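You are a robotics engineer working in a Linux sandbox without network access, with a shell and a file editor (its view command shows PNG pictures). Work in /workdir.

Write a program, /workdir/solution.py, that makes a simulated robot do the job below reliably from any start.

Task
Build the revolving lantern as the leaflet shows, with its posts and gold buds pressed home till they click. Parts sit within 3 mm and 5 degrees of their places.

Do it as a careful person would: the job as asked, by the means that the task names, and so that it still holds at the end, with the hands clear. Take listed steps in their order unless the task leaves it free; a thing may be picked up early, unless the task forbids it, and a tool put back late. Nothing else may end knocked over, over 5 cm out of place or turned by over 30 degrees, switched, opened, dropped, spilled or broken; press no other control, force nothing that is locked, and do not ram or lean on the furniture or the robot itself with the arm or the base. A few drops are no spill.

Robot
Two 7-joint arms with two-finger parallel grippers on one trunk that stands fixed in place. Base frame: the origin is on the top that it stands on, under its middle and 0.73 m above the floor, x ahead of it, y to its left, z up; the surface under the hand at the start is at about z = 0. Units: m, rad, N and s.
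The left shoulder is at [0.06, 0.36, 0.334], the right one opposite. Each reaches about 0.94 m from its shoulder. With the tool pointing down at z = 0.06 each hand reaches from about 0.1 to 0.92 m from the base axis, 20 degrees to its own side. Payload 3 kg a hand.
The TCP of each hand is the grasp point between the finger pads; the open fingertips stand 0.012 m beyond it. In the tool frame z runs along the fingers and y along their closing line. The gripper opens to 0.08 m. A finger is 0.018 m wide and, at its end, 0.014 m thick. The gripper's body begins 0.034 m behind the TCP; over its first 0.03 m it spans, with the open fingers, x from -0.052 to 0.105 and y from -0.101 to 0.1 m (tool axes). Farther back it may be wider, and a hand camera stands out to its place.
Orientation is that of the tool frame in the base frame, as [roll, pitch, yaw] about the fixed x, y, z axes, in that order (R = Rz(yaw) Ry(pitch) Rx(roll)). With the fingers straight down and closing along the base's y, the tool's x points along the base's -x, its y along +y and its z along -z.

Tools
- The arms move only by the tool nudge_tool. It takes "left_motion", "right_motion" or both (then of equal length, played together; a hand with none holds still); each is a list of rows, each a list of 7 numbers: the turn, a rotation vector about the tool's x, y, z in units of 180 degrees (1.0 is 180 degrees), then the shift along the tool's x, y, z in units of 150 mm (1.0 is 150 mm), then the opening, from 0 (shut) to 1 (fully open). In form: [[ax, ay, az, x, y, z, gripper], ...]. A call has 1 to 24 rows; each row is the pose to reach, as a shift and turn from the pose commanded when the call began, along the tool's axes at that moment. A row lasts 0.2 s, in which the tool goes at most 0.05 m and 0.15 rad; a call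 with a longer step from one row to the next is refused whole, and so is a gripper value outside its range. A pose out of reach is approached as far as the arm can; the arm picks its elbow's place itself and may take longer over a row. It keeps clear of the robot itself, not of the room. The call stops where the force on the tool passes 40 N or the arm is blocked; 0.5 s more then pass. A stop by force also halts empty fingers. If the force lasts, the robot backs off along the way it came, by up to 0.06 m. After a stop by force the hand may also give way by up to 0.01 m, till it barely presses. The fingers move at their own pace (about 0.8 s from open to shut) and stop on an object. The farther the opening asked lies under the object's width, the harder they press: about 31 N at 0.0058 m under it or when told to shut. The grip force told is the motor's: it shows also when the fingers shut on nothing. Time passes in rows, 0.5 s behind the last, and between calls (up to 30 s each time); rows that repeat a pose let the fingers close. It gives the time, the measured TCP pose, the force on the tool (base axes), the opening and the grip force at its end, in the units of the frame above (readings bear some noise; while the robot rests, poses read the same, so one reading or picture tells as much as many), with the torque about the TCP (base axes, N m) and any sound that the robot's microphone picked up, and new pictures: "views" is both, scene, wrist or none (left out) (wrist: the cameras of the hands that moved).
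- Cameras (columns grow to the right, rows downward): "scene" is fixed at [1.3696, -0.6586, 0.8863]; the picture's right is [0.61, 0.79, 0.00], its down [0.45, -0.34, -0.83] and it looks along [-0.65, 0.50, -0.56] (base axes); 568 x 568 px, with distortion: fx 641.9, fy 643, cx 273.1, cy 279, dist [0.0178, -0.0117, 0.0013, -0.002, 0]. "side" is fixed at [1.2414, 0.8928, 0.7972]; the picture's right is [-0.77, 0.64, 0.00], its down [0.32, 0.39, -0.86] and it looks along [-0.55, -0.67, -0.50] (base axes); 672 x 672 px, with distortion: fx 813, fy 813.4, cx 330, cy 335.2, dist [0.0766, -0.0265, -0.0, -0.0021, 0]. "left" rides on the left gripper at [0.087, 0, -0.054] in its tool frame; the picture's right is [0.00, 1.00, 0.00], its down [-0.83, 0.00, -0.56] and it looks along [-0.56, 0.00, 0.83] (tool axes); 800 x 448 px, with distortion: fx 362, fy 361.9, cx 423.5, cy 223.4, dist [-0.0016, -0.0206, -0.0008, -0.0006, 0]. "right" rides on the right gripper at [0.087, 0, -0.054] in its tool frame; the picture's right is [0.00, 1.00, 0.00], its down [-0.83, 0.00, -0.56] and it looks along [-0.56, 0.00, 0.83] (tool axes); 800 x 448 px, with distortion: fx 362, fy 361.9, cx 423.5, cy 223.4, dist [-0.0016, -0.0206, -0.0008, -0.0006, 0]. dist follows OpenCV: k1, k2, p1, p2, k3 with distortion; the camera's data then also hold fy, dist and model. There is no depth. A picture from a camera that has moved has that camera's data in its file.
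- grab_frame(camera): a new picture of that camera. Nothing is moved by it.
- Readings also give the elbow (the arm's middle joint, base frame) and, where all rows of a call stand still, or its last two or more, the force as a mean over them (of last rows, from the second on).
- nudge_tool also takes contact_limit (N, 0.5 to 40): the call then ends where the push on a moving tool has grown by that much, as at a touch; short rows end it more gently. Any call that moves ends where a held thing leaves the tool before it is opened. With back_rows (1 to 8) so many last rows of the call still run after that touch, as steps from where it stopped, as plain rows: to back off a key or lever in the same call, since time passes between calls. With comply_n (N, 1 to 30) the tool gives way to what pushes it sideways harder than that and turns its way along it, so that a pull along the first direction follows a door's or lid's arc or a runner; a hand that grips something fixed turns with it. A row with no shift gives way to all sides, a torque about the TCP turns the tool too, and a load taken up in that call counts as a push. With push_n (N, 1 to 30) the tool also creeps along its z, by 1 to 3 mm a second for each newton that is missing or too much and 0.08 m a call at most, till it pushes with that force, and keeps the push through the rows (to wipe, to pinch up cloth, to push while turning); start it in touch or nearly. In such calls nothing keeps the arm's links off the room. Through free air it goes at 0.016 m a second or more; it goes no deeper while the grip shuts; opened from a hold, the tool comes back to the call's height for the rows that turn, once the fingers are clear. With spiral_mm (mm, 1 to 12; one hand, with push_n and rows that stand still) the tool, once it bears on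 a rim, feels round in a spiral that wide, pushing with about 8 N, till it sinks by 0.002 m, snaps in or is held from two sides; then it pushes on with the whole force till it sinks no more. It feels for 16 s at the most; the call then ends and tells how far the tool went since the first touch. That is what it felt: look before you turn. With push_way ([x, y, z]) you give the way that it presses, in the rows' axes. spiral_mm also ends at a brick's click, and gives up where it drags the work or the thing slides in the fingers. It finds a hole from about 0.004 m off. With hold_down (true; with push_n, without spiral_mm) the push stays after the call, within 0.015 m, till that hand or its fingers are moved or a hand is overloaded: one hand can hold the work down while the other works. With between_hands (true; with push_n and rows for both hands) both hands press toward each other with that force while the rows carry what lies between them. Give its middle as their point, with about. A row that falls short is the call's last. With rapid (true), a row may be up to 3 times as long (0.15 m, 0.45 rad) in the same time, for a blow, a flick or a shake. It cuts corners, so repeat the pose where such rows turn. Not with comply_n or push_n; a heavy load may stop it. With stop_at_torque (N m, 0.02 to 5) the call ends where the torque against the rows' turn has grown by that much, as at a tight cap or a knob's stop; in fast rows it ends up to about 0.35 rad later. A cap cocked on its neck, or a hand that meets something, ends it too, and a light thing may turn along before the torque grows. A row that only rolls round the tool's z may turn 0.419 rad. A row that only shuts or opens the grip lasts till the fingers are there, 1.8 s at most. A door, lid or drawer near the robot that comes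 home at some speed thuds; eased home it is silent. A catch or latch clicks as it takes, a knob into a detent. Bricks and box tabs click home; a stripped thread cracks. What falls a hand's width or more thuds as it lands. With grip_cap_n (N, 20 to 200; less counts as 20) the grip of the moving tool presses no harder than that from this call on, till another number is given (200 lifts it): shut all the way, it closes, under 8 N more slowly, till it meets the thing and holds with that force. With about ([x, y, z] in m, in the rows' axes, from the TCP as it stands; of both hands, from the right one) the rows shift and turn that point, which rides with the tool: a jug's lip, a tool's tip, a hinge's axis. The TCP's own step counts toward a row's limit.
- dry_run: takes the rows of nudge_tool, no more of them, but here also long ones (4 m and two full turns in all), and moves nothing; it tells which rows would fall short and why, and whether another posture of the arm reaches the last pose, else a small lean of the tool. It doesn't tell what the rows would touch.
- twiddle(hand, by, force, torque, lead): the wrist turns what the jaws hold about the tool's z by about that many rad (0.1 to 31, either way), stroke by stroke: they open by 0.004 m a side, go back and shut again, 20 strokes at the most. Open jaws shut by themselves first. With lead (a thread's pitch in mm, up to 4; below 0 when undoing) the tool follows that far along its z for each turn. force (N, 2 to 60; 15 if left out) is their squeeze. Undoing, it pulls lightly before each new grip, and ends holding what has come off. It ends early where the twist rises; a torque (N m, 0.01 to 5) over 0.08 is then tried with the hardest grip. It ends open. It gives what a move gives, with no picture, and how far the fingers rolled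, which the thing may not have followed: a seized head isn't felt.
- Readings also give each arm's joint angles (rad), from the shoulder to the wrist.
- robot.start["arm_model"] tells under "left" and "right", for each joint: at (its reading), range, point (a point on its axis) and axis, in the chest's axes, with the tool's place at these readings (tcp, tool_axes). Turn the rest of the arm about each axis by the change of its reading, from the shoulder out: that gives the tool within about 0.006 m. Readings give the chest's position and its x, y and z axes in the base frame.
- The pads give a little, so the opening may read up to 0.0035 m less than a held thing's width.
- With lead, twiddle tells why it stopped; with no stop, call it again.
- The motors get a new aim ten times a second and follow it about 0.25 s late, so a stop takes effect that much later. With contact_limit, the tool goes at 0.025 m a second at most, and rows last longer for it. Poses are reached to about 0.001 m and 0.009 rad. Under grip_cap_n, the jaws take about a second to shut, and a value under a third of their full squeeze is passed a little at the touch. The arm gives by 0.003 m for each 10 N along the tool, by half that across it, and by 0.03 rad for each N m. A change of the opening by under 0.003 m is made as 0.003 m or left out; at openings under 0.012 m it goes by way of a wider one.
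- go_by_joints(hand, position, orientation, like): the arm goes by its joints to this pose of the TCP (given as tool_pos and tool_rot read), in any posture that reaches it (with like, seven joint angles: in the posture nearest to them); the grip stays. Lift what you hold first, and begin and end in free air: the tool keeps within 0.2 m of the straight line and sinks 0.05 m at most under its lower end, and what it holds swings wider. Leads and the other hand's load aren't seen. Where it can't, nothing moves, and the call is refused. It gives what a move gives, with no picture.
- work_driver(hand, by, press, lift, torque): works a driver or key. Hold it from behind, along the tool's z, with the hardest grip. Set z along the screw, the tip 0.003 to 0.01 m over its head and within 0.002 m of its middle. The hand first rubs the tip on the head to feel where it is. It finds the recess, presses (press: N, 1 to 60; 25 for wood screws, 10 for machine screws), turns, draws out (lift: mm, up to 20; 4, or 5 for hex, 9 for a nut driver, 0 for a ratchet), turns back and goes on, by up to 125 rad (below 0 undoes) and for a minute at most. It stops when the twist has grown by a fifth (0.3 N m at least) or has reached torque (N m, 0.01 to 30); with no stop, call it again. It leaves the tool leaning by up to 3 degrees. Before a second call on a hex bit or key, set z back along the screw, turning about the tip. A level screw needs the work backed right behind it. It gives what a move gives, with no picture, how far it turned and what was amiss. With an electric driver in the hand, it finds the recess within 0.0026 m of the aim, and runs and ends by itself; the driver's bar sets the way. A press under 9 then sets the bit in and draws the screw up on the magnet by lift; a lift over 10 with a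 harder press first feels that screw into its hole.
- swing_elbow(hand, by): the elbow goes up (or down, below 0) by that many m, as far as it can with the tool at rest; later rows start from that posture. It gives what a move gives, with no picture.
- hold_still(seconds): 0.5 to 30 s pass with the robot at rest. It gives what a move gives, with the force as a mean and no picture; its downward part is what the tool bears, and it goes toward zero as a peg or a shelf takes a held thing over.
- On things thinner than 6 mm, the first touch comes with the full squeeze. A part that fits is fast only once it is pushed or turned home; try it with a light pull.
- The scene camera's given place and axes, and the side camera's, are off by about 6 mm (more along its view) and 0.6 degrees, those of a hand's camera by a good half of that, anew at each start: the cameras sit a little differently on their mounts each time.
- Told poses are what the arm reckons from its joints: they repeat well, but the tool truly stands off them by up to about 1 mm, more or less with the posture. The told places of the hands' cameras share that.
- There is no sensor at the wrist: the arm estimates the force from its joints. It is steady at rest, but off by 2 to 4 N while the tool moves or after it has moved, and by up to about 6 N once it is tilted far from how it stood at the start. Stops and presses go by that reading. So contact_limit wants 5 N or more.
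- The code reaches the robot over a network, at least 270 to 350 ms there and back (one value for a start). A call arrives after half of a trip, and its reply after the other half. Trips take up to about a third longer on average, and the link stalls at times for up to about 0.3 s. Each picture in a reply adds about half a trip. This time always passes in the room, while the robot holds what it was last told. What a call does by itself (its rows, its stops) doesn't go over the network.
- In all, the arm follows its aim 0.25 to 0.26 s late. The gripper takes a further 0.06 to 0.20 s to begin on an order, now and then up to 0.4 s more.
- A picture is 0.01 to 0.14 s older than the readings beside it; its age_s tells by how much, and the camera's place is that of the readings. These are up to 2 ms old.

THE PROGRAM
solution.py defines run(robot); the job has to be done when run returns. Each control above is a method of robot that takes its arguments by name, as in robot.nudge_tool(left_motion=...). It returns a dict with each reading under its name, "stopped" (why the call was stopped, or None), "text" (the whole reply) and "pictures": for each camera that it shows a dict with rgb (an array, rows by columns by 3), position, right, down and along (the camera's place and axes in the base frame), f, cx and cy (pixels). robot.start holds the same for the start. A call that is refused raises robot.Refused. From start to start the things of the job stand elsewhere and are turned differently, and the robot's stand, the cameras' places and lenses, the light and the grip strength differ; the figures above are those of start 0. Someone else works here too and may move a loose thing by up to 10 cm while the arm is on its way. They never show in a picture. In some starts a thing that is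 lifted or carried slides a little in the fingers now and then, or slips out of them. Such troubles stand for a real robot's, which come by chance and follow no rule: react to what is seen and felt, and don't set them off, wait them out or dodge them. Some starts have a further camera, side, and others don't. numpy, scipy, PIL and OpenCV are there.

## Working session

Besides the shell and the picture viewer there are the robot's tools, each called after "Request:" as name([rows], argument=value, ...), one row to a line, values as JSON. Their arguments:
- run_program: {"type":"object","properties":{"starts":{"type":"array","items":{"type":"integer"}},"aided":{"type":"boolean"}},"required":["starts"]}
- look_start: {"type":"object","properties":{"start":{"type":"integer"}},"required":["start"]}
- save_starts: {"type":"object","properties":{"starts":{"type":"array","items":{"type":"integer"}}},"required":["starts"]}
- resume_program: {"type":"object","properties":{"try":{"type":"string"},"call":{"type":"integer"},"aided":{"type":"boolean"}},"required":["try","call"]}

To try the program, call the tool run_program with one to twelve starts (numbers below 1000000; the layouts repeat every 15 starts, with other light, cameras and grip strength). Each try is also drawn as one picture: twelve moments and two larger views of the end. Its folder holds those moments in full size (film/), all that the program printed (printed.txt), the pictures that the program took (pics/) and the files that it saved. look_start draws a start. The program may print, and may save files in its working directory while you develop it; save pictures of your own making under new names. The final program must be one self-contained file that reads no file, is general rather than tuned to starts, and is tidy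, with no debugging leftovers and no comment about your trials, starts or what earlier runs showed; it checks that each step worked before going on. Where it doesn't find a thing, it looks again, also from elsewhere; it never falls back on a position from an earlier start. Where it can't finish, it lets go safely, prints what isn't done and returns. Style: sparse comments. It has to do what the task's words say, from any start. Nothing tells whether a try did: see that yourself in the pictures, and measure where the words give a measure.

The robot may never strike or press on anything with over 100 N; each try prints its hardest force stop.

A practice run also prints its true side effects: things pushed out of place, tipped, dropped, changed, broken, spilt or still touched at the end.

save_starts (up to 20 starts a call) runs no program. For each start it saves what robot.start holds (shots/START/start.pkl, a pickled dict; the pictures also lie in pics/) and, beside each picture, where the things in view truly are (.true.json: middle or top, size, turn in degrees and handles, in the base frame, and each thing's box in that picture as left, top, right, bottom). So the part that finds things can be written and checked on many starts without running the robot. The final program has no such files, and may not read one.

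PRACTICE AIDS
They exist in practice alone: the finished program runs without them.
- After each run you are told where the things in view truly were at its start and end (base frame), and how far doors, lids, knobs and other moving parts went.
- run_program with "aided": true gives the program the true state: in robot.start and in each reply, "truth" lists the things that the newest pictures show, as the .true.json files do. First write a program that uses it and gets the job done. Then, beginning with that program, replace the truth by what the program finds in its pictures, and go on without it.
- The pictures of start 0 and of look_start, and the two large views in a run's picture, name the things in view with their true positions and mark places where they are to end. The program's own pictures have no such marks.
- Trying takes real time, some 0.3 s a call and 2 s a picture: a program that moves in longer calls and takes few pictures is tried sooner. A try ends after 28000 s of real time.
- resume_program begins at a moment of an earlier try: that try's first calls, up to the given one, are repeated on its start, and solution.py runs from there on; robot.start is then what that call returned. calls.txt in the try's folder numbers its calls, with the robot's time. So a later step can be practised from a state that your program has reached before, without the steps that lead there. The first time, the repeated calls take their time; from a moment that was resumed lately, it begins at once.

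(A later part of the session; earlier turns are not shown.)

```bash
cd /workdir; head -c 29000 dev/src/i_job.py
```

```text
# ---------------------------------------------------------------- the job

ATTEMPTS = 8
PECKS = 0.0013 * np.array([0 * X, 0 * X, X, -X, Y, -Y, *(1.4 * (x * X + y * Y) for x, y in CORNERS)])
SEARCH_ORDER = [FRAMES, DRUMS, POSTS, YELLOWS, PINKS, LAMPS, BUDS]


def gaze(point, height, yaw, pitch, roll=0):
    """The tool pose at a height from which its camera faces a point; angles in degrees."""
    tool = hand_pose(Z * height, yaw * DEG, pitch * DEG, roll * DEG)
    eye, sight = carry(tool, (0.087, 0, -0.054)), tool[:3, :3] @ (-0.5, 0, 0.866)
    return shifted(tool, point - eye - sight * (point[2] - eye[2]) / sight[2])


class Job:
    def __init__(self, robot):
        self.link, self.scene = Link(robot), Scene()
        self.arms = [Arm(self.link, side) for side in ('left', 'right')]
        self.plan, self.failed = None, []   # the move in hand, and those that went wrong in this step
        self.clue = None                    # where a part went missing

    # -------- moving and looking

    def other(self, arm):
        return self.arms[arm is self.arms[0]]

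    def room(self, arm):
        return Room(self.scene, self.scene.things() + [self.other(arm).body])

    def park(self, arm):
        arm.travel(self.room(arm), hand_pose((0.42, arm.sign * 0.56, 0.38)))

    def go(self, arm, target):
        """Travels to a pose, with the other arm out of the way."""
        other = self.other(arm)
        reach = min(other.sign * (at(other.aim) - carry(target, -d * Z))[1] for d in (0, 0.25))
        if reach < 0.24:
            self.park(other)
        arm.travel(self.room(arm), target)

    def watch(self, arm, target):
        """Places the other hand where it sees the lantern while this one works at the target."""
        other = self.other(arm)
        post = gaze(at(self.scene.base) + Z * 0.11, 0.29, -other.sign * 118, -20)
        beyond = max(other.sign * (carry(T, -d * Z) - at(post))[1] for d in (0, 0.25) for T in (target, arm.aim))
        post = shifted(post, Y * other.sign * max(beyond + 0.245, 0))
        if gap(at(post), at(other.aim)) > 0.04 or angle_between(post, other.aim) > 0.1:
            other.travel(self.room(other), post)

    def look(self, *arms):
        reply = self.link.call('nudge_tool', **{arm.side + '_motion': [arm.row()] for arm in arms}, views='wrist')
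        for arm in arms:
            arm.check_load()
        return [arm.view(reply['pictures'][arm.side], [self.other(arm).body]) for arm in arms]

    def visit(self, arm, poses):
        """Yields views from those of the poses to which there is a way."""
        for tool in poses:
            try:
                self.go(arm, tool)
            except NoWay:
                continue
            yield from self.look(arm)

    def tour(self, arm, poses):
        arm.grip(0.08)
        return list(self.visit(arm, poses))

    def sweep(self, yaw, pitch, x, ys):
        return [view for arm in self.arms for view in self.tour(
            arm, [hand_pose((x, arm.sign * y + 0.02, 0.33), -arm.sign * yaw * DEG, pitch * DEG) for y in ys])]

    # -------- finding

    def survey(self):
        """Looks over the table, calibrates both cameras on the base, and finds everything."""
        views = self.sweep(0, 30, 0.51, (0.08, 0.28, 0.48))
        base = self.scene.find_base(views)
        if base is None:
            views += self.sweep(180, 12, 0.5, (0.08, 0.28, 0.48))
            base = self.scene.find_base(views)
        if base is None:
            raise Trouble('the base is not to be seen')
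        bases = []
        for arm in self.arms[::-1]:
            turns = [(0, 5, 0), (45, 10, 20), (90, 30, -10), (135, 10, -20), (180, 25, 0)]
            poses = [gaze(at(base), 0.26, -arm.sign * yaw, pitch, -arm.sign * roll) for yaw, pitch, roll in turns]
            poses += [hand_pose((0.45, arm.sign * y + 0.04, 0.31), -arm.sign * np.pi, 12 * DEG) for y in (0.24, 0.46)]
            views += self.tour(arm, poses)
            own = [view for view in views if view.camera is arm.camera]
            balance(arm.camera, own, base)
            place, share = calibrate(arm.camera, own, base, ())
            if share < 0.5:
                raise Trouble(f'the {arm.side} camera does not make out the base')
            bases.append(place)
        self.scene.find_furniture(views, bases[0])
        self.scene.gather(SEARCH_ORDER, views, self.scene.bounds(), fallen=False)
        if any(self.scene.missing(kind) for kind in STEPS):
            self.search(SEARCH_ORDER)

    def search(self, kinds):
        """Looks for missing parts: round the place where one was last, then all over the table."""
        scene, clue, views = self.scene, self.clue, []
        self.clue = None
        if clue is not None:
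            arm = self.arms[int(clue[1] < 0)]
            spot, height = np.r_[clue[:2], 0.05], max(clue[2] + 0.11, 0.31)
            turns = [(-60, 0), (0, 15), (60, 0), (120, 15), (180, 0)]
            views = self.tour(arm, [gaze(spot, height, -arm.sign * yaw, pitch) for yaw, pitch in turns])
            low, high = scene.bounds()
            scene.gather(kinds, views, (np.maximum(low, clue[:2] - 0.2), np.minimum(high, clue[:2] + 0.2)))
        for yaw, pitch, x in ((0, 30, 0.56), (180, 20, 0.48), (90, 25, 0.42)):
            if any(scene.missing(kind) for kind in kinds):
                views += self.sweep(yaw, pitch, x, (0.06, 0.2, 0.34, 0.48))
                scene.gather(kinds, views, scene.bounds())

    def lose(self, part, why):
        self.clue = part.middle
        if part in self.scene.loose:
            self.scene.loose.remove(part)
        raise Trouble(f'the {part.kind.name} {why}')

    def track_part(self, part, views):
        others = self.scene.things(part)
        move, share = refit([part], views, others, part.kind.nearby)
        if not part.kind.rack:
            slid = refit([part], views, others, np.minimum(part.kind.nearby, (4, 4, 0.5, 0.1, 0.1, 8)))
            move, share = slid if slid[1] > share - 0.1 else (move, share)
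        newest = outlines([part.moved(move)], views[-1:], others)
        if share < 0.5 * part.kind.least or support(newest) < 0.15 and sum(line.length.sum() for line in newest) > 120:
            self.lose(part, 'is not where it was')
        part.pose = self.scene.settled(part.kind, move @ part.pose)

    def track_load(self, arm, views):
        """Measures how the load has slid and swivelled along the pads; gives its pose in the views."""
        tool, slip = views[0].tool, arm.load.pose @ inv(arm.grasp)
        last = tool @ pose(at(slip) * (1, 0, 1), rot(rotvec(slip) * Y)) @ arm.grasp
        best = 0.15
        for guess, reach in ((tool @ arm.grasp, 6), (last, 8), (last, 24), (shifted(last, -Z * 0.008), 16)):
            move, share = fit([Thing(arm.load.shape, guess)], views, self.scene.things(), (1, 0.4, 1.5, 0.3, 0.8, 0.4),
                              tool, (reach, reach / 2, 4, 2.5))
            if share > best:
                best, arm.load.pose = share + 0.12, inv(tool) @ move @ guess
        return tool @ arm.load.pose

    def track_lantern(self, views, others, seat):
        """Measures where the lantern stands, and makes the views agree with it round the seat."""
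        scene = self.scene
        others = others + scene.fixed + scene.loose
        move, share = refit(scene.lantern, views, others, (2, 2, 0.3, 0.02, 0.02, 1), scene.base)
        if share < 0.25:
            scene.find_lantern(views, others)
            raise Trouble('the lantern is not where it was')
        scene.move_lantern(move)
        firm = [thing for thing in scene.lantern if thing.shape in (BASE, POST)]
        for view in views:
            register(view, firm, others + scene.lantern[len(firm):], scene.base @ seat)

    # -------- handling

    def approach(self, plan):
        """Looks at the part from beside and from over it; gives the tool's pose for the grip."""
        arm, part, grip, room = plan.arm, plan.part, plan.grip, self.room(plan.arm)
        asides = (shifted(plan.pick @ pose((0, y, -0.09)), Z * z) for z in np.arange(0, 0.4, 0.03) for y in (0.07, -0.07))
        asides = [tool for tool in asides if room.passage(arm, tool) > 0.022][:4]
        views, pick = list(itertools.islice(self.visit(arm, asides), 1)), plan.pick
        for hover in (False, True) if views else (True,):
            if hover:
                self.go(arm, pick @ HOVER)
                views += self.look(arm)
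            self.track_part(part, views)
            pick = part.kind.matched(part.pose, pick @ inv(grip.pose)) @ grip.pose
        room, posture = Room(self.scene, self.scene.things(part)), arm.model.inverse(pick[None], [arm.joints], relax=False)[0]
        if room.hand(pick, grip.opening).min() < 0.0005 or room.arm(arm.model, posture) < 0.003:
            raise Trouble(f'there is no room round the {part.kind.name}')
        return pick

    def take(self, plan):
        """Grips a part, lifts it and sees how it sits in the fingers."""
        arm, part, grip = plan.arm, plan.part, plan.grip
        self.plan = plan
        arm.grip(grip.opening)
        pick = plan.pick = self.approach(plan)
        arm.slide(pick @ pose(-0.035 * Z))
        arm.slide(pick, step=0.005, limit=8)
        if np.linalg.norm(at(arm.tool) - at(pick)) > 0.003:
            arm.slide(pick @ HOVER)
            raise Trouble(f'the fingers met something at the {part.kind.name}')
        arm.grasp = pose(at(inv(arm.tool) @ pick) * (1, 0, 1)) @ inv(grip.pose)
        arm.grip(0)
        if not max(grip.width - 0.009, 0.0015) < arm.read('opening') < grip.width + 0.004:
            arm.grip(grip.opening)
            arm.slide(pick @ HOVER)
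            self.lose(part, 'was not caught')
        self.scene.loose.remove(part)
        arm.load, arm.width = Part(part.kind, arm.grasp), arm.read('opening')
        arm.slide(shifted(pick, Z * 0.06), step=0.008)
        self.track_load(arm, self.look(arm))

    def let_go(self, arm):
        """Opens the fingers; gives the part as it was left."""
        part = Part(arm.load.kind, arm.tool @ arm.load.pose)
        arm.load = None
        self.scene.loose.append(part)
        arm.grip(self.plan.grip.opening)
        return part

    def set_down(self, arm, tool):
        """Rests the load where it would be with the tool at this pose, had it not slipped."""
        kind, grip = arm.load.kind, self.plan.grip
        goal = tool @ inv(grip.pose)
        tool = shifted(tool, Z * (goal - tool @ arm.load.pose)[2, 3])
        self.go(arm, shifted(tool, Z * 0.04))
        if tilt_of(goal) < 5 * DEG:
            seen = self.track_load(arm, self.look(arm))
            true = kind.matched(goal, seen) @ inv(seen) @ arm.aim
            if self.room(arm).hand(true, grip.opening).min() > 0.001:
                tool = true
        heights = []
        for peck in [*PECKS[1:], None] if kind.rack else PECKS[:1]:
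            peck = PECKS[1 + np.argmin(heights)] if peck is None else peck
            arm.slide(shifted(tool, peck + Z * 0.035))
            arm.slide(shifted(tool, peck - Z * 0.01), step=0.002, limit=6)
            heights.append(at(arm.tool)[2] - at(tool)[2])
            if heights[-1] < 0.005:
                break
        part = self.let_go(arm)
        part.pose = self.scene.settled(kind, part.pose)
        arm.slide(arm.aim @ HOVER)

    def shift(self, plan):
        """Moves a part to another resting place."""
        self.take(plan)
        self.set_down(plan.arm, plan.place)

    def line_up(self, arm, seat):
        """Brings the load over its seat, by both cameras; gives the aim at which it would be seated."""
        kind = arm.load.kind
        for attempt in range(5):
            views = self.look(arm, self.other(arm))
            self.track_lantern(views, [arm.held], seat)
            seen = self.track_load(arm, views)
            goal = kind.matched(self.scene.base @ seat, seen)
            if attempt == 0 or angle_between(goal, seen) > 0.8 * DEG:
                tool = goal @ inv(seen) @ arm.aim
            else:
                tool = shifted(arm.aim, at(goal) - at(seen))
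                if np.linalg.norm((at(goal) + Z * kind.lead - at(seen)) * (1, 1, 0.3)) < 0.0007:
                    break
            arm.descend(shifted(tool, Z * kind.lead))
        return tool

    def enter(self, arm, tool):
        """Lowers the load, slowly where it may touch; tells whether it has found its way in."""
        kind = arm.load.kind
        stages = [(kind.lead - 0.036, 0.002), (0.008, 0.005)] if kind.lead > 0.05 else []
        for height, step in stages + [(0.002 if kind.clicks else -0.005, 0.002)]:
            if not arm.slide(shifted(tool, Z * height), step, limit=7):
                break
        return at(arm.tool)[2] - at(tool)[2] < kind.entered

    def press_home(self, arm, tool):
        """Presses till it clicks. The arm gives away from its shoulder, so the aim leans toward that."""
        way = -Z - 0.2 * unit((at(tool) - arm.model.points[0]) * (1, 1, 0))
        for depth in (0.009, 0.016):
            if not self.link.clicked:
                arm.slide(shifted(tool, way * depth), step=0.003, limit=36, rest=2)
                arm.slide(shifted(tool, Z * (at(arm.tool) - at(tool))[2]), step=0.005)
        return self.link.clicked

    def insert(self, plan, seat):
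        """Takes a part, puts it in its seat and checks that it sits there."""
        arm, kind, scene = plan.arm, plan.part.kind, self.scene
        self.take(plan)
        self.watch(arm, plan.place)
        self.go(arm, shifted(plan.place, Z * (kind.lead + 0.012)))
        self.link.clicked = False
        for peck in PECKS:
            tool = shifted(self.line_up(arm, seat), peck)
            if peck.any():
                arm.descend(shifted(tool, Z * kind.lead))
            entered = self.enter(arm, tool)
            if (self.link.clicked or entered and self.press_home(arm, tool)) if kind.clicks else entered:
                break
            arm.slide(shifted(tool, Z * (kind.lead + 0.01)), step=0.008)
        else:
            raise Trouble(f'the {kind.name} does not go in')
        part = self.let_go(arm)
        if kind.clicks:
            scene.build_in(part, seat)
        arm.slide(shifted(arm.aim, Z * 0.06))
        if not kind.clicks:
            self.check_seated(arm, part, seat)
            scene.build_in(part, seat)

    def check_seated(self, arm, part, seat):
        kind, scene = part.kind, self.scene
        views = self.look(arm, self.other(arm))
        self.track_lantern(views, [], seat)
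        goal = Thing(kind.shape, kind.matched(scene.base @ seat, part.pose))
        move, share = refit([goal], views, scene.things(part), (0.7, 0.7, 1.5, 1, 1, 1))
        part.pose = move @ goal.pose
        if share < 0.5 * kind.least:
            self.lose(part, 'is not in its place')
        if not scene.sits(part, seat):
            raise Trouble(f'the {kind.name} does not sit right')

    def put_back(self, arm):
        if arm.load.kind is POSTS and arm.width < 0.011:  # it has slid down and hangs by its peg
            grip = self.plan.grip.pose
            arm.load.pose = arm.grasp = inv(shifted(grip, Z * (0.174 - at(grip)[2])))
        self.set_down(arm, self.plan.pick)

    def put_below(self, arm):
        for _ in range(5):
            if not arm.slide(shifted(arm.aim, -Z * 0.1), step=0.005, limit=6):
                break
        part = self.let_go(arm)
        arm.slide(shifted(arm.aim, Z * 0.06))
        self.lose(part, 'had to be let go')

    def free_hands(self):
        """After a trouble: puts down what is held, or notes where it was lost."""
        for arm, put in itertools.product(self.arms, (self.put_back, self.put_below)):
            try:
                if arm.load and not arm.empty:
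                    put(arm)
            except Trouble as trouble:
                print(f'On putting it down: {trouble}.')
            if arm.load and arm.empty:
                self.clue, arm.load = arm.held.middle, None
                with suppress(Trouble):
                    arm.slide(shifted(arm.aim, Z * 0.04))

    # -------- planning

    def planner(self, part, grips, goals, things):
        return Planner(Room(self.scene, things), self.arms, part.kind, grips, goals, self.failed)

    def onward(self, part, seats, things):
        """Gives a function that plans a part's next move among things: into a seat if it stands, else upright."""
        kind, scene = part.kind, self.scene
        inserter = self.planner(part, kind.grips, [scene.base @ seat for seat in seats], things)
        spots, free = scene.stations(things), scene.free_places(part, [pose()])
        for arm in self.arms:
            spots += [spot for spot in free if arm.sign * at(spot - scene.base)[1] > 0][:4]
        stander = self.planner(part, kind.side_grips, [s for s in spots if inserter.usable(Part(kind, s), 1)], things)
        return lambda there, margin=0.0015: (inserter if there.stands else stander).plan(there, margin)

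    def plan_shift(self, part, later):
        """A way to stand a part up, or to bring it to a spot from which there is a way on, now or later."""
        kind, things = part.kind, self.scene.things(part)
        if part.stands:
            grips, stances, ways = kind.grips, [pose()], [later]
        else:
            now = self.onward(part, [], things)
            plan = now(part)
            if plan:
                return plan
            stances = resting(kind.shape, 0, [tilt_of(part.pose) / DEG], steps(45))
            grips, ways = [*kind.side_grips, *tight_grips(part)], [later, now]
        mover = self.planner(part, grips, [], things)
        mover.grips = mover.usable(part, 8)
        plans = []
        for place in self.scene.free_places(part, stances) if mover.grips else ():
            mover.aim_at([place])
            plan = mover.plan(part)
            then = plan and next(filter(None, (way(Part(kind, place), 0.004) for way in ways)), None)
            if then:
                plan.cost += then.cost
                plans.append(plan)
            if len(plans) == 4:
                break
        return cheapest(plans)

    def persist(self, kind, step):
        """Repeats a step for a kind of part till it reports that it is done."""
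        self.failed, fruitless = [], 0
        for _ in range(ATTEMPTS):
            self.plan = None
            try:
                if self.clue is not None or not self.scene.parts(kind):
                    self.search([kind])
                    fruitless += not self.scene.parts(kind)
                if fruitless == 2:
                    break
                if step():
                    return
            except Trouble as trouble:
                print(f'Trying again: {trouble}.')
                self.failed += [self.plan] if self.plan else []
                self.free_hands()
        raise Trouble(f'the {kind.name} could not be placed')

    def install(self, kind, seat):
        """Puts a part into the seat, or moves one toward that; tells whether the seat is filled."""
        scene, parts = self.scene, self.scene.parts(kind)
        for part in parts:
            if not kind.clicks and scene.sits(part, seat):
                scene.build_in(part, seat)
        if scene.filled(kind, seat):
            return True
        grips = [*kind.grips, *kind.side_grips]
        plan = cheapest(self.planner(p, grips, [scene.base @ seat], scene.things(p)).plan(p) for p in parts)
        if plan:
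            self.insert(plan, seat)
            return True
        ways = [(part, self.onward(part, [seat], scene.things(part))) for part in parts]
        plan = cheapest(way(part) for part, way in ways if not part.stands)
        plan = plan or next(filter(None, itertools.starmap(self.plan_shift, ways)), None)
        if not plan:
            raise Trouble(f'no {kind.name} is within reach')
        self.shift(plan)

    def make_reachable(self, kind):
        """Moves one part that would be hard to take once the steps before its own are done; tells if there is none."""
        scene, earlier = self.scene, STEPS[:STEPS.index(kind)]
        built = [Thing(k.shape, scene.base @ seat) for k in earlier for seat in k.seats]
        built += [Thing(kind.shape, scene.base @ seat) for seat in kind.seats[:-1]]
        for part in scene.parts(kind):
            later = self.onward(part, kind.seats[-1:], scene.things(part, *(p for p in scene.loose if p.kind in earlier)) + built)
            ready = (part.stands or kind is BUDS) and later(part, 0.004)
            plan = not ready and self.plan_shift(part, later)
            if plan:
                self.shift(plan)
                return False
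        return True

    def build(self):
        self.survey()
        for kind in (LAMPS, BUDS):
            with suppress(Trouble):
                self.persist(kind, lambda: self.make_reachable(kind))
        for kind in STEPS:
            for seat in kind.seats:
                self.persist(kind, lambda: self.install(kind, seat))

    def withdraw(self):
        self.free_hands()
        for arm in self.arms:
            try:
                self.park(arm)
            except Trouble as trouble:
                print(f'Could not withdraw: {trouble}.')


def run(robot):
    job = Job(robot)
    try:
        job.build()
        print('The lantern is built.')
    except Trouble as trouble:
        left = [(len(k.seats) - sum(t.shape is k.shape for t in job.scene.lantern), k.name) for k in STEPS]
        print(f'Stopped: {trouble}. Not placed:', ', '.join(f'{n} x {name}' for n, name in left if n))
    job.withdraw()
```

```bash
cd /workdir; cat dev/src/a_core.py dev/src/b_kin.py dev/src/f_kit.py
```

```text
"""Builds the revolving lantern: posts, lamp, drum, screens, top frame, buds."""
import itertools
import re
from contextlib import suppress
from dataclasses import dataclass
from functools import lru_cache

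import cv2
import numpy as np
from numpy.linalg import inv
from scipy import ndimage
from scipy.spatial import cKDTree
from scipy.spatial.transform import Rotation

X, Y, Z = np.eye(3)
DEG = np.pi / 180
CORNERS = np.array([[-1, 1], [1, 1], [1, -1], [-1, -1]])


class Trouble(Exception):
    """A step did not work."""


class NoWay(Trouble):
    """A move could not be begun."""


# ---------------------------------------------------------------- geometry

def unit(v):
    v = np.asarray(v, float)
    return v / np.maximum(np.linalg.norm(v, axis=-1, keepdims=True), 1e-12)


def rot(v):
    return cv2.Rodrigues(np.asarray(v, float))[0]


def rotvec(R):
    return Rotation.from_matrix(R[:3, :3]).as_rotvec()


def pose(p=(0, 0, 0), R=None):
    T = np.eye(4)
    T[:3, 3] = p
    if R is not None:
        T[:3, :3] = R[:3, :3]
    return T


def spin(v):
    return pose(R=rot(v))


def upright(p, yaw=0.0):
    return pose(p, rot(Z * yaw))


def pointing(p, axis):
    """A pose at p whose z lies along axis and whose y is level."""
    axis = unit(axis)
    return pose(p, rot(Z * np.arctan2(axis[1], axis[0])) @ rot(Y * np.arccos(np.clip(axis[2], -1, 1))))


def carry(T, points):
    return np.asarray(points, float) @ T[:3, :3].T + T[:3, 3]


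def shifted(T, d):
    return pose(T[:3, 3] + d, T)


def at(T):
    return T[:3, 3]


def yaw_of(T):
    return np.arctan2(T[1, 0], T[0, 0])


def tilt_of(T):
    return np.arccos(np.clip(T[2, 2], -1, 1))


def gap(a, b):
    return np.linalg.norm(np.asarray(a)[:2] - np.asarray(b)[:2])


def wrap(angle, period=2 * np.pi):
    return (angle + period / 2) % period - period / 2


def angle_between(A, B):
    return np.linalg.norm(rotvec(inv(A) @ B))


def twist_between(A, B):
    """The turn about its own z that brings A nearest to B."""
    R = inv(A) @ B
    return np.arctan2(R[1, 0] - R[0, 1], R[0, 0] + R[1, 1])


def roll_pitch_yaw(T):
    """Angles about the fixed axes; also right at a pitch of 90 degrees."""
    yaw = yaw_of(T)
    R = rot(-Z * yaw) @ T[:3, :3]
    return [np.arctan2(-R[1, 2], R[1, 1]), np.arctan2(-R[2, 0], R[0, 0]), yaw]


def hand_pose(p, yaw=0.0, pitch=0.0, roll=0.0):
    """Fingers down; at yaw 0 the camera is on the robot's side, and pitch raises it."""
    return pose(p, rot(Z * yaw) @ rot(Y * pitch) @ rot(X * roll) @ np.diag([-1.0, 1, -1]))


# ---------------------------------------------------------------- arm model

def box(x, y, z):
    """Centre and half sizes from three ranges in mm; a single number means plus and minus."""
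    spans = np.array([(-r, r) if np.isscalar(r) else r for r in (x, y, z)]) / 1000
    return np.array([spans.mean(1), (spans[:, 1] - spans[:, 0]) / 2])


def box_corners(boxes, signs=np.array(list(itertools.product((-1, 1), repeat=3)))):
    return (boxes[:, None, 0] + boxes[:, None, 1] * signs).reshape(-1, 3)


def box_distance(boxes, points):
    if not len(points):
        return np.inf
    d = np.abs(points[:, None] - boxes[:, 0]) - boxes[:, 1]
    return (np.linalg.norm(np.maximum(d, 0), axis=2) + np.minimum(d.max(2), 0)).min()


HAND_BOXES = np.array([
    box(21, 102, (-64, -34)), box(32, 102, (-126, -64)),
    box((-52, -20), 22, (-86, -36)), box((70, 106), 18, (-80, -36)), box((30, 85), 10, (-110, -65)),
    box(46, 46, (-165, -100)), box(42, 92, (-160, -110))])


@lru_cache
def finger_boxes(opening):
    w = opening * 500
    return np.array([box(half, sorted((s * w, s * (w + thick))), z) for s in (-1, 1)
                     for half, thick, z in ((9, 14, (0, 12)), (9, 18, (-12, 0)), (11, 26, (-34, -12)))])


class Kinematics:
    """Forward and inverse kinematics of one arm, for many postures at once."""
    LOW_MARGIN = np.array([0.16, 0.16, 0.16, 0.5, 0.16, 0.16, 0.16])
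    HIGH_MARGIN = np.array([0.16, 0.16, 0.16, 0.06, 0.16, 0.16, 0.16])
    SPARED = np.array([1, 1, 1, 0.2, 1, 1, 1])

    def __init__(self, model, chest):
        self.ref = np.array(model['at'])
        self.low, self.high = np.array(model['range']).T
        self.points = carry(chest, model['point'])
        self.axes = unit(model['axis']) @ chest[:3, :3].T
        self.tool = chest @ pose(model['tcp'], Rotation.from_matrix(np.array(model['tool_axes']).T).as_matrix())
        self.cross = np.array([np.cross(np.eye(3), a) for a in self.axes])

    def forward(self, q):
        """Tool poses, joint points and joint axes."""
        q = np.atleast_2d(q) - self.ref
        T = np.tile(np.eye(4), (len(q), 1, 1))
        points, axes = [], []
        for p, a, K, angle in zip(self.points, self.axes, self.cross, q.T[:, :, None, None]):
            points.append(T[:, :3, :3] @ p + T[:, :3, 3])
            axes.append(T[:, :3, :3] @ a)
            R = np.eye(3) + np.sin(angle) * K + (1 - np.cos(angle)) * (K @ K)
            T[:, :3, 3] = points[-1] - T[:, :3, :3] @ R @ p
            T[:, :3, :3] = T[:, :3, :3] @ R
        return T @ self.tool, np.stack(points, 1), np.stack(axes, 1)

    def strain(self, q):
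        """Cost of a posture and its gradient: elbow up, wrist straight, away from the limits."""
        weight = np.array([0.0, 0.0, 0.5, 0.0, 0.05, 0.0, 0.02])
        off = q - (self.low + self.high) / 2
        over = np.sign(off) * np.maximum(np.abs(off) - (self.high - self.low) / 2 + 0.6, 0)
        return (weight * off ** 2 + 4 * over ** 2).sum(-1), 2 * weight * off + 8 * over

    def inverse(self, targets, seeds, relax=True, spare=0.0, rounds=40):
        """Postures for the targets, and whether each one got there well inside the limits."""
        q = np.array(seeds, float)
        for k in range(rounds + 1):
            T, points, axes = self.forward(q)
            turn = Rotation.from_matrix(targets[:, :3, :3] @ T[:, :3, :3].transpose(0, 2, 1)).as_rotvec()
            error = np.c_[targets[:, :3, 3] - T[:, :3, 3], 0.3 * turn]
            if k == rounds or not relax and np.abs(error).max() < 1e-5:
                break
            J = np.concatenate([np.cross(axes, T[:, None, :3, 3] - points), 0.3 * axes], 2)
            solve = J @ np.linalg.inv(J.transpose(0, 2, 1) @ J + 2e-4 * np.eye(6))
            drift = -0.25 * self.strain(q)[1] * (relax and k < rounds - 6)
            step = drift + np.einsum('nij,nj->ni', solve, error - np.einsum('nij,ni->nj', J, drift))
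            step /= np.maximum(np.abs(step).max(1, keepdims=True) / 0.4, 1)
            q = np.clip(q + step, self.low + 0.05, self.high - 0.05)
        inside = (np.minimum(q - self.low - self.LOW_MARGIN, self.high - self.HIGH_MARGIN - q) > spare * self.SPARED).all(1)
        return q, inside & (np.linalg.norm(error, axis=1) < 5e-4)

    def postures(self, targets, near, spare=0.0):
        """Elbow-up postures that reach the poses, as (cost, number of the pose, joints), the best first."""
        wrists = [(0.0, -2.4), (0.0, -0.8), (0.0, 0.8), (1.4, -2.0), (-1.4, -2.0), (1.4, 0.4), (-1.4, 0.4)]
        number = np.repeat(np.arange(len(targets)), len(wrists))
        reach = np.array(targets)[number, :3, 3] - self.points[0]
        swing = np.arctan2(reach[:, 1], reach[:, 0]) * np.sign(self.axes[0, 2])
        seeds = np.tile([[0.0, 0.2, 0.0, 2.1, roll, 1.0, twist] for roll, twist in wrists], (len(targets), 1))
        seeds[:, 0] = swing
        q, good = self.inverse(np.array(targets)[number], seeds, spare=spare)
        good &= (np.abs(q[:, 2]) < 0.75 - 3 * spare) & (np.abs(q[:, 0] - swing) < 1.4 - spare)
        cost = self.strain(q)[0] + 0.02 * ((q - near) ** 2).sum(1) + 2 * (reach[:, :2] ** 2).sum(1)
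        found = []
        for k in np.flatnonzero(good)[np.argsort(cost[good])]:
            if all(n != number[k] or np.abs(q[k] - other).max() > 0.3 for _, n, other in found):
                found.append((cost[k], number[k], q[k]))
        return found

    def gate(self, tool, q, level):
        """A pose at a level, over the tool's or near that, in which the arm is at ease; and its posture."""
        outward = unit((at(tool) - self.points[0]) * (1, 1, 0))
        gates = np.array([shifted(tool, Z * max(level - at(tool)[2], 0) + outward * d) for d in (0, 0.06, -0.06, 0.12)])
        postures, good = self.inverse(gates, [q] * len(gates), relax=False)
        return next(((T, p) for T, p, fits in zip(gates, postures, good) if fits and p[3] < 2.85), None)

    def balls(self, q):
        """Balls round the wrist, forearm and upper arm: centres (n, k, 3) and radii (k)."""
        T, points, axes = self.forward(q)
        shoulder, elbow, wrist, along = points[:, 0], points[:, 3], points[:, 5], T[:, :3, 2]
        bulge = -np.sign(self.points[0, 1]) * axes[:, 5]
        sway = np.clip(0.15 / (np.abs(np.atleast_2d(q)[:, 5:6]) + 0.01), 0, 0.8)  # a straight wrist rolls freely
        centres = [T[:, :3, 3] - d * along for d in (0.175, 0.215)] + [wrist - 0.025 * bulge]
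        centres += [wrist + 0.085 * (np.cos(sway) * bulge + s * np.sin(sway) * np.cross(bulge, axes[:, 4])) for s in (-1, 1)]
        centres += [wrist + s * (elbow - wrist) + d * bulge for s, d in zip((0.2, 0.4, 0.6, 0.8, 1), (0.06, 0.04, 0.015, 0, 0))]
        centres += [shoulder + s * (points[:, 2] - shoulder) for s in (0.4, 0.6, 0.8, 1.0)]
        return np.stack(centres, 1), np.array([52, 55, 64, 68, 68, 68, 72, 75, 75, 90, 105, 105, 105, 105]) / 1000


# ---------------------------------------------------------------- the parts

@dataclass(eq=False)
class Grip:
    pose: np.ndarray     # of the tool, in the part's frame
    width: float
    play: float          # between each open finger and the part
    cost: float
    rough: bool = False  # good only for the part as it lies

    @property
    def opening(self):
        return self.width + 2 * self.play


def top_grips(height, width, play=10, pitches=(0,), yaws=(0,)):
    """Grips from above at a height on the part's axis; mm and degrees."""
    return [Grip(hand_pose(Z * height / 1000, yaw * DEG, pitch * DEG), width / 1000, play / 1000,
                 abs(pitch) / 10 + yaw / 100) for pitch in pitches for yaw in yaws]


def side_grips(heights, width, play, pitches, backs=(3.5, 6), yaws=(0,)):
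    """Grips across the axis, with the camera toward either end, deep and shallow; the first height is the best."""
    return [Grip(hand_pose(Z * height / 1000, yaw * DEG, s * pitch * DEG) @ pose(-Z * back / 1000), width / 1000, play / 1000,
                 (90 - pitch) / 20 + 0.5 * (s < 0) + 0.2 * (back - 3) + abs(height - heights[0]) / 50)
            for height, pitch, s, back, yaw in itertools.product(heights, pitches, (1, -1), backs, yaws)]


def tight_grips(part):
    """More grips on a lying part, for tight spots: all along a long one, and from all sides on a small one."""
    if part.shape is POST:
        return side_grips((84, 64, 104, 44, 124, 24, 146), 16, 5, (90, 72, 55), (6, 9), (0, 12, -12, 22, -22))
    if part.shape is LAMP:
        return (side_grips((38, 60), 16, 6, (90, 72, 55)) + side_grips([12], 36, 6, (90, 72, 55))
                + side_grips((90, 104), 4, 6, (90, 72, 55)))
    grips = []
    for yaw, pitch in itertools.product(steps(10), (0, 15, -15, 30, -30)) if part.shape is BUD else ():
        tool = hand_pose(part.middle, yaw * DEG, pitch * DEG)
        cloud = carry(inv(tool), part.cloud)
        ends = np.array([cloud[s * cloud[:, 1] > (s * cloud[:, 1]).max() - 0.0005].mean(0) for s in (-1, 1)])
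        (x, y, _), (skew, width, _) = ends.mean(0), ends[1] - ends[0]
        for aside, past in itertools.product((0, 0.003, -0.003, 0.0055, -0.0055), (0.008, 0.005, 0.0025)):
            if abs(skew) / 2 + abs(aside) < 0.0085:
                place = tool @ pose((x + aside, y, ends[:, 2].max() + past - 0.012))
                cost = 0.5 + abs(pitch) / 40 + 100 * (abs(aside) + abs(skew)) + 0.003 / past
                grips.append(Grip(inv(part.pose) @ place, width, 0.004, cost, rough=True))
    return grips


@dataclass
class Kind:
    name: str
    shape: Shape
    seats: list             # where they go, in the base's frame
    turns: int              # its symmetry; 0 is round
    marks: list             # the solids to search for
    stances: list           # how it is laid out
    fallen: list            # how else it may come to rest
    tries: int              # how many of these to fit at each likely place
    spread: tuple           # how far off a likely place may be
    least: float            # the support that counts as found
    grips: list             # for putting it in
    lead: float             # height over its seat at which it is lined up
    entered: float          # height over its seat below which it has found its way in
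    clicks: bool = False
    rack: Shape = None
    side_grips: list = ()   # for standing it up

    @property
    def nearby(self):
        return np.minimum(self.spread, (4, 4, 1, 8, 8, 8))

    @property
    def spins(self):
        count = self.turns or 24
        return [spin(Z * 2 * np.pi * k / count) for k in range(count)]

    def matched(self, goal, now):
        """The goal, turned by the part's symmetry to be most like the present pose."""
        yaw = twist_between(goal, now)
        return goal @ spin(Z * (yaw - wrap(yaw, 2 * np.pi / self.turns) if self.turns else yaw))


class Part(Thing):
    def __init__(self, kind, place):
        super().__init__(kind.shape, place)
        self.kind = kind

    @property
    def stands(self):
        return tilt_of(self.pose) < 30 * DEG


def steps(step, end=360):
    return range(0, end, step)


def corner_seats(z):
    return [upright((x * PITCH, y * PITCH, z)) for x, y in CORNERS]


def screen_kind(name, shape, way):
    seats = [upright(s * PITCH * way, np.pi / 2 * way[0]) for s in (-1, 1)]
    fallen = (resting(shape, (0.014, 0.032), (0, 12, 24, 40), steps(15), X)
              + resting(shape, (0.008, 0.026), (90, 80, 60), steps(15), X))
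    return Kind(name, shape, seats, 2, [0], resting(shape, 0.016, turns=(0, 90)), fallen, 1, (5, 5, 2, 3, 3, 3), 0.3,
                top_grips(133, 4, 9), lead=0.168, entered=0.006, rack=SCREEN_RACK)


POSTS = Kind('post', POST, corner_seats(-0.014), 4, [0, 1, 2, 3], resting(POST, 0.014),
             resting(POST, (0.006, 0.028, BASE_TOP), turns=(0, 30, 60))
             + resting(POST, (0.008, 0.028, BASE_TOP), [90], steps(10, 180)) + resting(POST, 0.012, (80, 65, 50), steps(12)),
             1, (5, 5, 1, 2, 2, 2), 0.33, top_grips(147, 16), lead=0.024, entered=0.009, clicks=True, rack=POST_RACK,
             side_grips=side_grips((110, 140, 80), 16, 7, (90, 70, 50), (5.5, 8)))
LAMPS = Kind('lamp', LAMP, [pose()], 0, [0, 1], resting(LAMP, (TRAY_TOP, 0)) + resting(LAMP, 0.001, (90, 100.3), steps(20)),
             resting(LAMP, BASE_TOP, (0, 12), steps(90)) + resting(LAMP, (TRAY_TOP, BASE_TOP), (90, 100.3), steps(20)),
             3, (6, 6, 6, 8, 8, 8), 0.28, top_grips(97, 4, 10, (0, 12, -12, 24, -24)), lead=0.018, entered=0.004,
             side_grips=side_grips([52], 16, 10, (90, 80, 70, 60)))
DRUMS = Kind('drum', DRUM, [pose(Z * 0.030)], 0, [3],
             resting(DRUM, TRAY_TOP) + resting(DRUM, 0.002, [13], steps(45)) + resting(DRUM, 0.006, [90], steps(20)),
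             resting(DRUM, (TRAY_TOP, BASE_TOP, 0.07), (10, 30), steps(45)),
             4, (8, 8, 6, 8, 8, 8), 0.4, top_grips(99, 16, 10, (0, 15, -15)), lead=0.095, entered=0.005,
             side_grips=side_grips([101], 16, 10, (70, 60, 50)))
YELLOWS = screen_kind('yellow screen', YELLOW_SCREEN, X)
PINKS = screen_kind('pink screen', PINK_SCREEN, Y)
FRAMES = Kind('top frame', FRAME, [pose(Z * 0.142)], 4, list(range(6)), resting(FRAME, TRAY_TOP, turns=steps(10, 90)),
              resting(FRAME, (0, 0.025, 0.185, 0.2), turns=steps(10, 90)),
              1, (6, 6, 5, 3, 3, 6), 0.45, top_grips(24, 21, yaws=(0, 30, 60)), lead=0.03, entered=0.004)
BUDS = Kind('bud', BUD, corner_seats(0.151), 0, [0], resting(BUD, 0.006) + resting(BUD, 0.006, [90], steps(45)),
            resting(BUD, (0.034, FRAME_TOP)) + resting(BUD, (0.034, FRAME_TOP), [90], steps(45)),
            9, (6, 6, 8, 15, 15, 15), 0.42, top_grips(15, 22, 7, (0, 15, -15)), lead=0.02, entered=0.007, clicks=True,
            side_grips=side_grips([13.5], 22, 6, (90, 75)))
STEPS = [POSTS, LAMPS, DRUMS, YELLOWS, PINKS, FRAMES, BUDS]
```

```bash
cd /workdir; cat dev/dbg.py; cat dev/lk.py; cat dev/build.sh; cat dev/ed.py; for s in 1050 1053 1054 1055 1056 1058 1059; do echo == $s; cat runs/021_start$s/printed.txt | head -20; done
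```

```text
# ---- debug hooks
import time as _t, pickle as _pk
_LOG = open('log.txt', 'w')
_S = {'clock': 0, 'n': 0, 'truth': {}, 'views': 0}
np.set_printoptions(precision=1, suppress=True, linewidth=200)
def log(*a):
    print('%4d %6.1f %5.1f' % (_S['n'], _S['clock'], _t.process_time()), *a, file=_LOG, flush=True)
_call = Link.call
def _c(self, control, **k):
    try:
        r = _call(self, control, **k)
    except Trouble as t:
        log('   REFUSED', t); raise
    _S['clock'] = r.get('clock', 0); _S['n'] += 1
    if 'truth' in r and r['truth'] and r.get('pictures'): _S['truth'] = r['truth']
    side = k.get('hand') or ('left' if 'left_motion' in k else 'right')
    heard = re.findall('heard:[^\n]*', r['text'])
    if r['stopped'] or heard or 'contact_limit' in k:
        log('     ', control, side, 'lim', k.get('contact_limit'), 'pos', np.array(r[side + '_tool_pos']) * 1e3, 'F', np.array(r[side + '_wrist_force']), 'open', r[side + '_opening'], (r['stopped'] or '')[:130], heard)
    return r
Link.call = _c
_H = {'post': .088, 'lamp': .056, 'drum': .0525, 'screen': .07, 'frame': .017, 'bud': .015, 'base': None}
def terr(name, P):
    key = next(k for k in _H if k in name)
    c = carry(P, Z * _H[key]) if _H[key] else at(P)
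    T = [t for t in _S['truth'] if key in t['name']]
    if not T: return ''
    t = min(T, key=lambda t: np.linalg.norm(np.array(t['centre']) - c))
    return 'ERR %s tilt %.1f/%.1f' % ((c - t['centre']) * 1e3, tilt_of(P) / DEG, t.get('tilt', 0))
def _wrap(cls, name, before=None, after=None):
    f = getattr(cls, name)
    def g(self, *a, **k):
        if before: log(name, before(self, *a, **k))
        try:
            r = f(self, *a, **k)
        except Trouble as t:
            log('  !', name, t); raise
        if after: log(' ', name, '->', after(self, r, *a, **k))
        return r
    setattr(cls, name, g)
def _show(p): return '%s %s cost %.1f pick(%s y%.0f l%.0f) place(%s y%.0f l%.0f)' % (p.part.kind.name, p.arm.side, p.cost, at(p.pick) * 1e3, wrap(np.arctan2(-p.pick[0, 1], p.pick[1, 1])) / DEG, 180 - tilt_of(p.pick) / DEG, at(p.place) * 1e3, wrap(np.arctan2(-p.place[0, 1], p.place[1, 1])) / DEG, 180 - tilt_of(p.place) / DEG)
_refit = refit
def refit(group, views, others, spread, pivot=None):
    r = _refit(group, views, others, spread, pivot)
    _S['fit'] = 'share %.2f moved %s %.1fdeg' % (r[1], (carry(r[0], group[0].middle) - group[0].middle) * 1e3, np.linalg.norm(rotvec(r[0])) / DEG)
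    return r
_wrap(Job, 'survey', lambda s: '', lambda s, r: [(p.kind.name, np.round(p.middle * 1e3).astype(int).tolist(), round(tilt_of(p.pose) / DEG)) for p in s.scene.loose])
_wrap(Job, 'search', lambda s, k: [x.name for x in k], lambda s, r, k: [s.scene.missing(x) for x in k])
_wrap(Job, 'insert', lambda s, p, *a: _show(p), lambda s, r, p, *a: _S['fit'])
_wrap(Job, 'shift', lambda s, p: _show(p))
_wrap(Job, 'park', lambda s, a: a.side)
_wrap(Job, 'track_part', None, lambda s, r, p, v: _S['fit'] + ' ' + terr(p.kind.name, p.pose))
_wrap(Job, 'track_load', None, lambda s, r, a, v, *_: 'slip %s %s open %.1f ' % (at(a.load.pose @ inv(a.grasp)) * 1e3, rotvec(a.load.pose @ inv(a.grasp)) / DEG, a.read('opening') * 1e3) + terr(a.load.kind.name, r) + ' foot %s' % (at(inv(s.scene.base) @ r) * 1e3))
_wrap(Job, 'track_lantern', None, lambda s, r, *a: _S['fit'] + ' ' + terr('base', s.scene.base) + ' yaw %.2f' % (yaw_of(s.scene.base) / DEG))
_wrap(Job, 'free_hands', lambda s: '')
_wrap(Arm, 'cross')
_wrap(Job, 'check_seated', None, lambda s, r, a, p, seat: _S['fit'] + ' off %s ' % (at(inv(s.scene.base @ seat) @ p.pose) * 1e3) + terr(p.kind.name, p.pose))
_look = Job.look
def _l(self, *arms):
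    v = _look(self, *arms)
    _S['views'] += 1
    sc = self.scene
    shapes = [TRAY, LEAFLET, COUNTER, POST_RACK, SCREEN_RACK, BASE] + [k.shape for k in STEPS]
    d = dict(views=[(w.camera, w.rgb, w.tool, a.read('opening'), a.side, self.other(a).tool, self.other(a).read('opening')) for w, a in zip(v, arms)],
             table=sc.table, truth=_S['truth'], joints={a.side: a.joints for a in self.arms},
             loads={a.side: (shapes.index(a.load.shape), a.load.pose) for a in self.arms if a.load},
             **{k: [(shapes.index(t.shape), t.pose) for t in getattr(sc, k)] for k in ('fixed', 'lantern', 'loose')})
    d['views'] = [((c.mount, c.focus, c.centre, c.dist, c.size, c.tray), cv2.imencode('.png', im)[1], *r) for c, im, *r in d['views']]
    _pk.dump(d, open('look%04d.pkl' % _S['n'], 'wb'))
    return v
Job.look = _l
from off import *
SH=[TRAY, LEAFLET, COUNTER, POST_RACK, SCREEN_RACK, BASE] + [k.shape for k in STEPS]
def body(tool,opening):
    return Thing(Shape([brick(PLAIN, *b) for b in np.r_[HAND_BOXES, finger_boxes(opening)]], spacing=0.015, skin=0.02), tool)
def look(run,n):
    d=pickle.load(open('/workdir/runs/%s/look%04d.pkl'%(run,n),'rb'))
    V=[]
    for c,im,tool,op,side,ot,oo in d['views']:
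        cam=Camera.__new__(Camera); cam.mount,cam.focus,cam.centre,cam.dist,cam.size,cam.tray=c
        v=View.__new__(View); v.camera,v.tool,v.blockers,v.rgb,v.fingers,v.side=cam,tool,[body(ot,oo)],cv2.imdecode(im,1),finger_boxes(op),side
        V.append(v)
    sc=Scene(); sc.table=d['table']
    sc.fixed=[Thing(SH[k],p) for k,p in d['fixed']]; sc.lantern=[Thing(SH[k],p) for k,p in d['lantern']]
    sc.loose=[Part(STEPS[k-6],p) for k,p in d['loose']]; sc.tray=sc.fixed[0] if sc.fixed else None
    held=None
    for s,(k,p) in d['loads'].items():
        for v in V:
            if v.side==s: held=Part(STEPS[k-6],v.tool@p)
    return sc,V,held,d['truth']
def looks(run): return sorted(int(f[-8:-4]) for f in glob.glob('/workdir/runs/%s/look*.pkl'%run))
def tbase(truth):
    P=[t for t in truth if 'base' in t['name']]
    return upright(np.array(P[0]['centre'])+Z*.01,wrap(P[0]['yaw']*DEG,np.pi/2)) if P else None
def save(ims,f='/tmp/o.png',cols=2):
    h=max(i.shape[0] for i in ims); w=max(i.shape[1] for i in ims)
    ims=[np.pad(i,((0,h-i.shape[0]),(0,w-i.shape[1]),(0,0))) for i in ims]
    while len(ims)%cols: ims.append(ims[0]*0)
    cv2.imwrite(f,np.vstack([np.hstack(ims[k:k+cols]) for k in range(0,len(ims),cols)]))
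class FakeLink:
    def __init__(s,st): s.readings=dict(st)
def job_at(run,n):
    """A Job in the state of a saved look."""
    d=pickle.load(open('/workdir/runs/%s/look%04d.pkl'%(run,n),'rb'))
    st=pickle.load(open('/workdir/shots/%d/start.pkl'%(int(run.split('start')[1])%15),'rb'))
    class R: start=st
    j=Job(R); sc,V,held,tr=look(run,n); j.scene=sc; j.link.readings=dict(st)
    for a in j.arms:
        set_arm(j,a,d['joints'][a.side])
    for w in d['views']: j.link.readings[w[4]+'_opening']=w[3]
    for s,(k,p) in d['loads'].items(): j.arms[s=='right'].load=Part(STEPS[k-6],p)
    return j
def set_arm(j,a,q):
    T=a.model.forward(q)[0][0]; r=j.link.readings
    r[a.side+'_joint angles']=q; r[a.side+'_tool_pos']=at(T); r[a.side+'_tool_rot']=roll_pitch_yaw(T); a.aim=T
#!/bin/sh
cd /workdir && cat dev/src/*.py > dev/full.py && cat dev/full.py "$@" > solution.py
def sub(p,*pairs):
    p='/workdir/dev/'+p
    s=open(p).read()
    for a,b in zip(pairs[::2],pairs[1::2]):
        assert a in s,(p,a)
        s=s.replace(a,b)
    open(p,'w').write(s)
== 1050
Trying again: the left arm has no clear way.
Trying again: the bud is not where it was.
The lantern is built.
== 1053
Trying again: there is no room round the lamp.
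The lantern is built.
== 1054
Trying again: the left arm has no clear way.
The lantern is built.
== 1055
Trying again: there is no room round the bud.
Trying again: there is no room round the bud.
The lantern is built.
== 1056
Trying again: the left arm has no clear way.
Trying again: the left arm has no clear way.
Trying again: there is no room round the bud.
Trying again: there is no room round the bud.
Trying again: there is no room round the bud.
The lantern is built.
== 1058
Trying again: the bud is not where it was.
Trying again: there is no room round the bud.
Trying again: there is no room round the bud.
Trying again: the bud has slipped out.
Trying again: the bud has slipped.
Trying again: the bud is not where it was.
Trying again: the drum has slipped out.
Trying again: no drum is within reach.
Stopped: the drum could not be placed. Not placed: 1 x drum, 2 x yellow screen, 2 x pink screen, 1 x top frame, 4 x bud
== 1059
Trying again: the post has slipped.
Trying again: there is no room round the post.
Trying again: the bud has slipped out.
Trying again: there is no room round the bud.
Trying again: there is no room round the bud.
The lantern is built.
```

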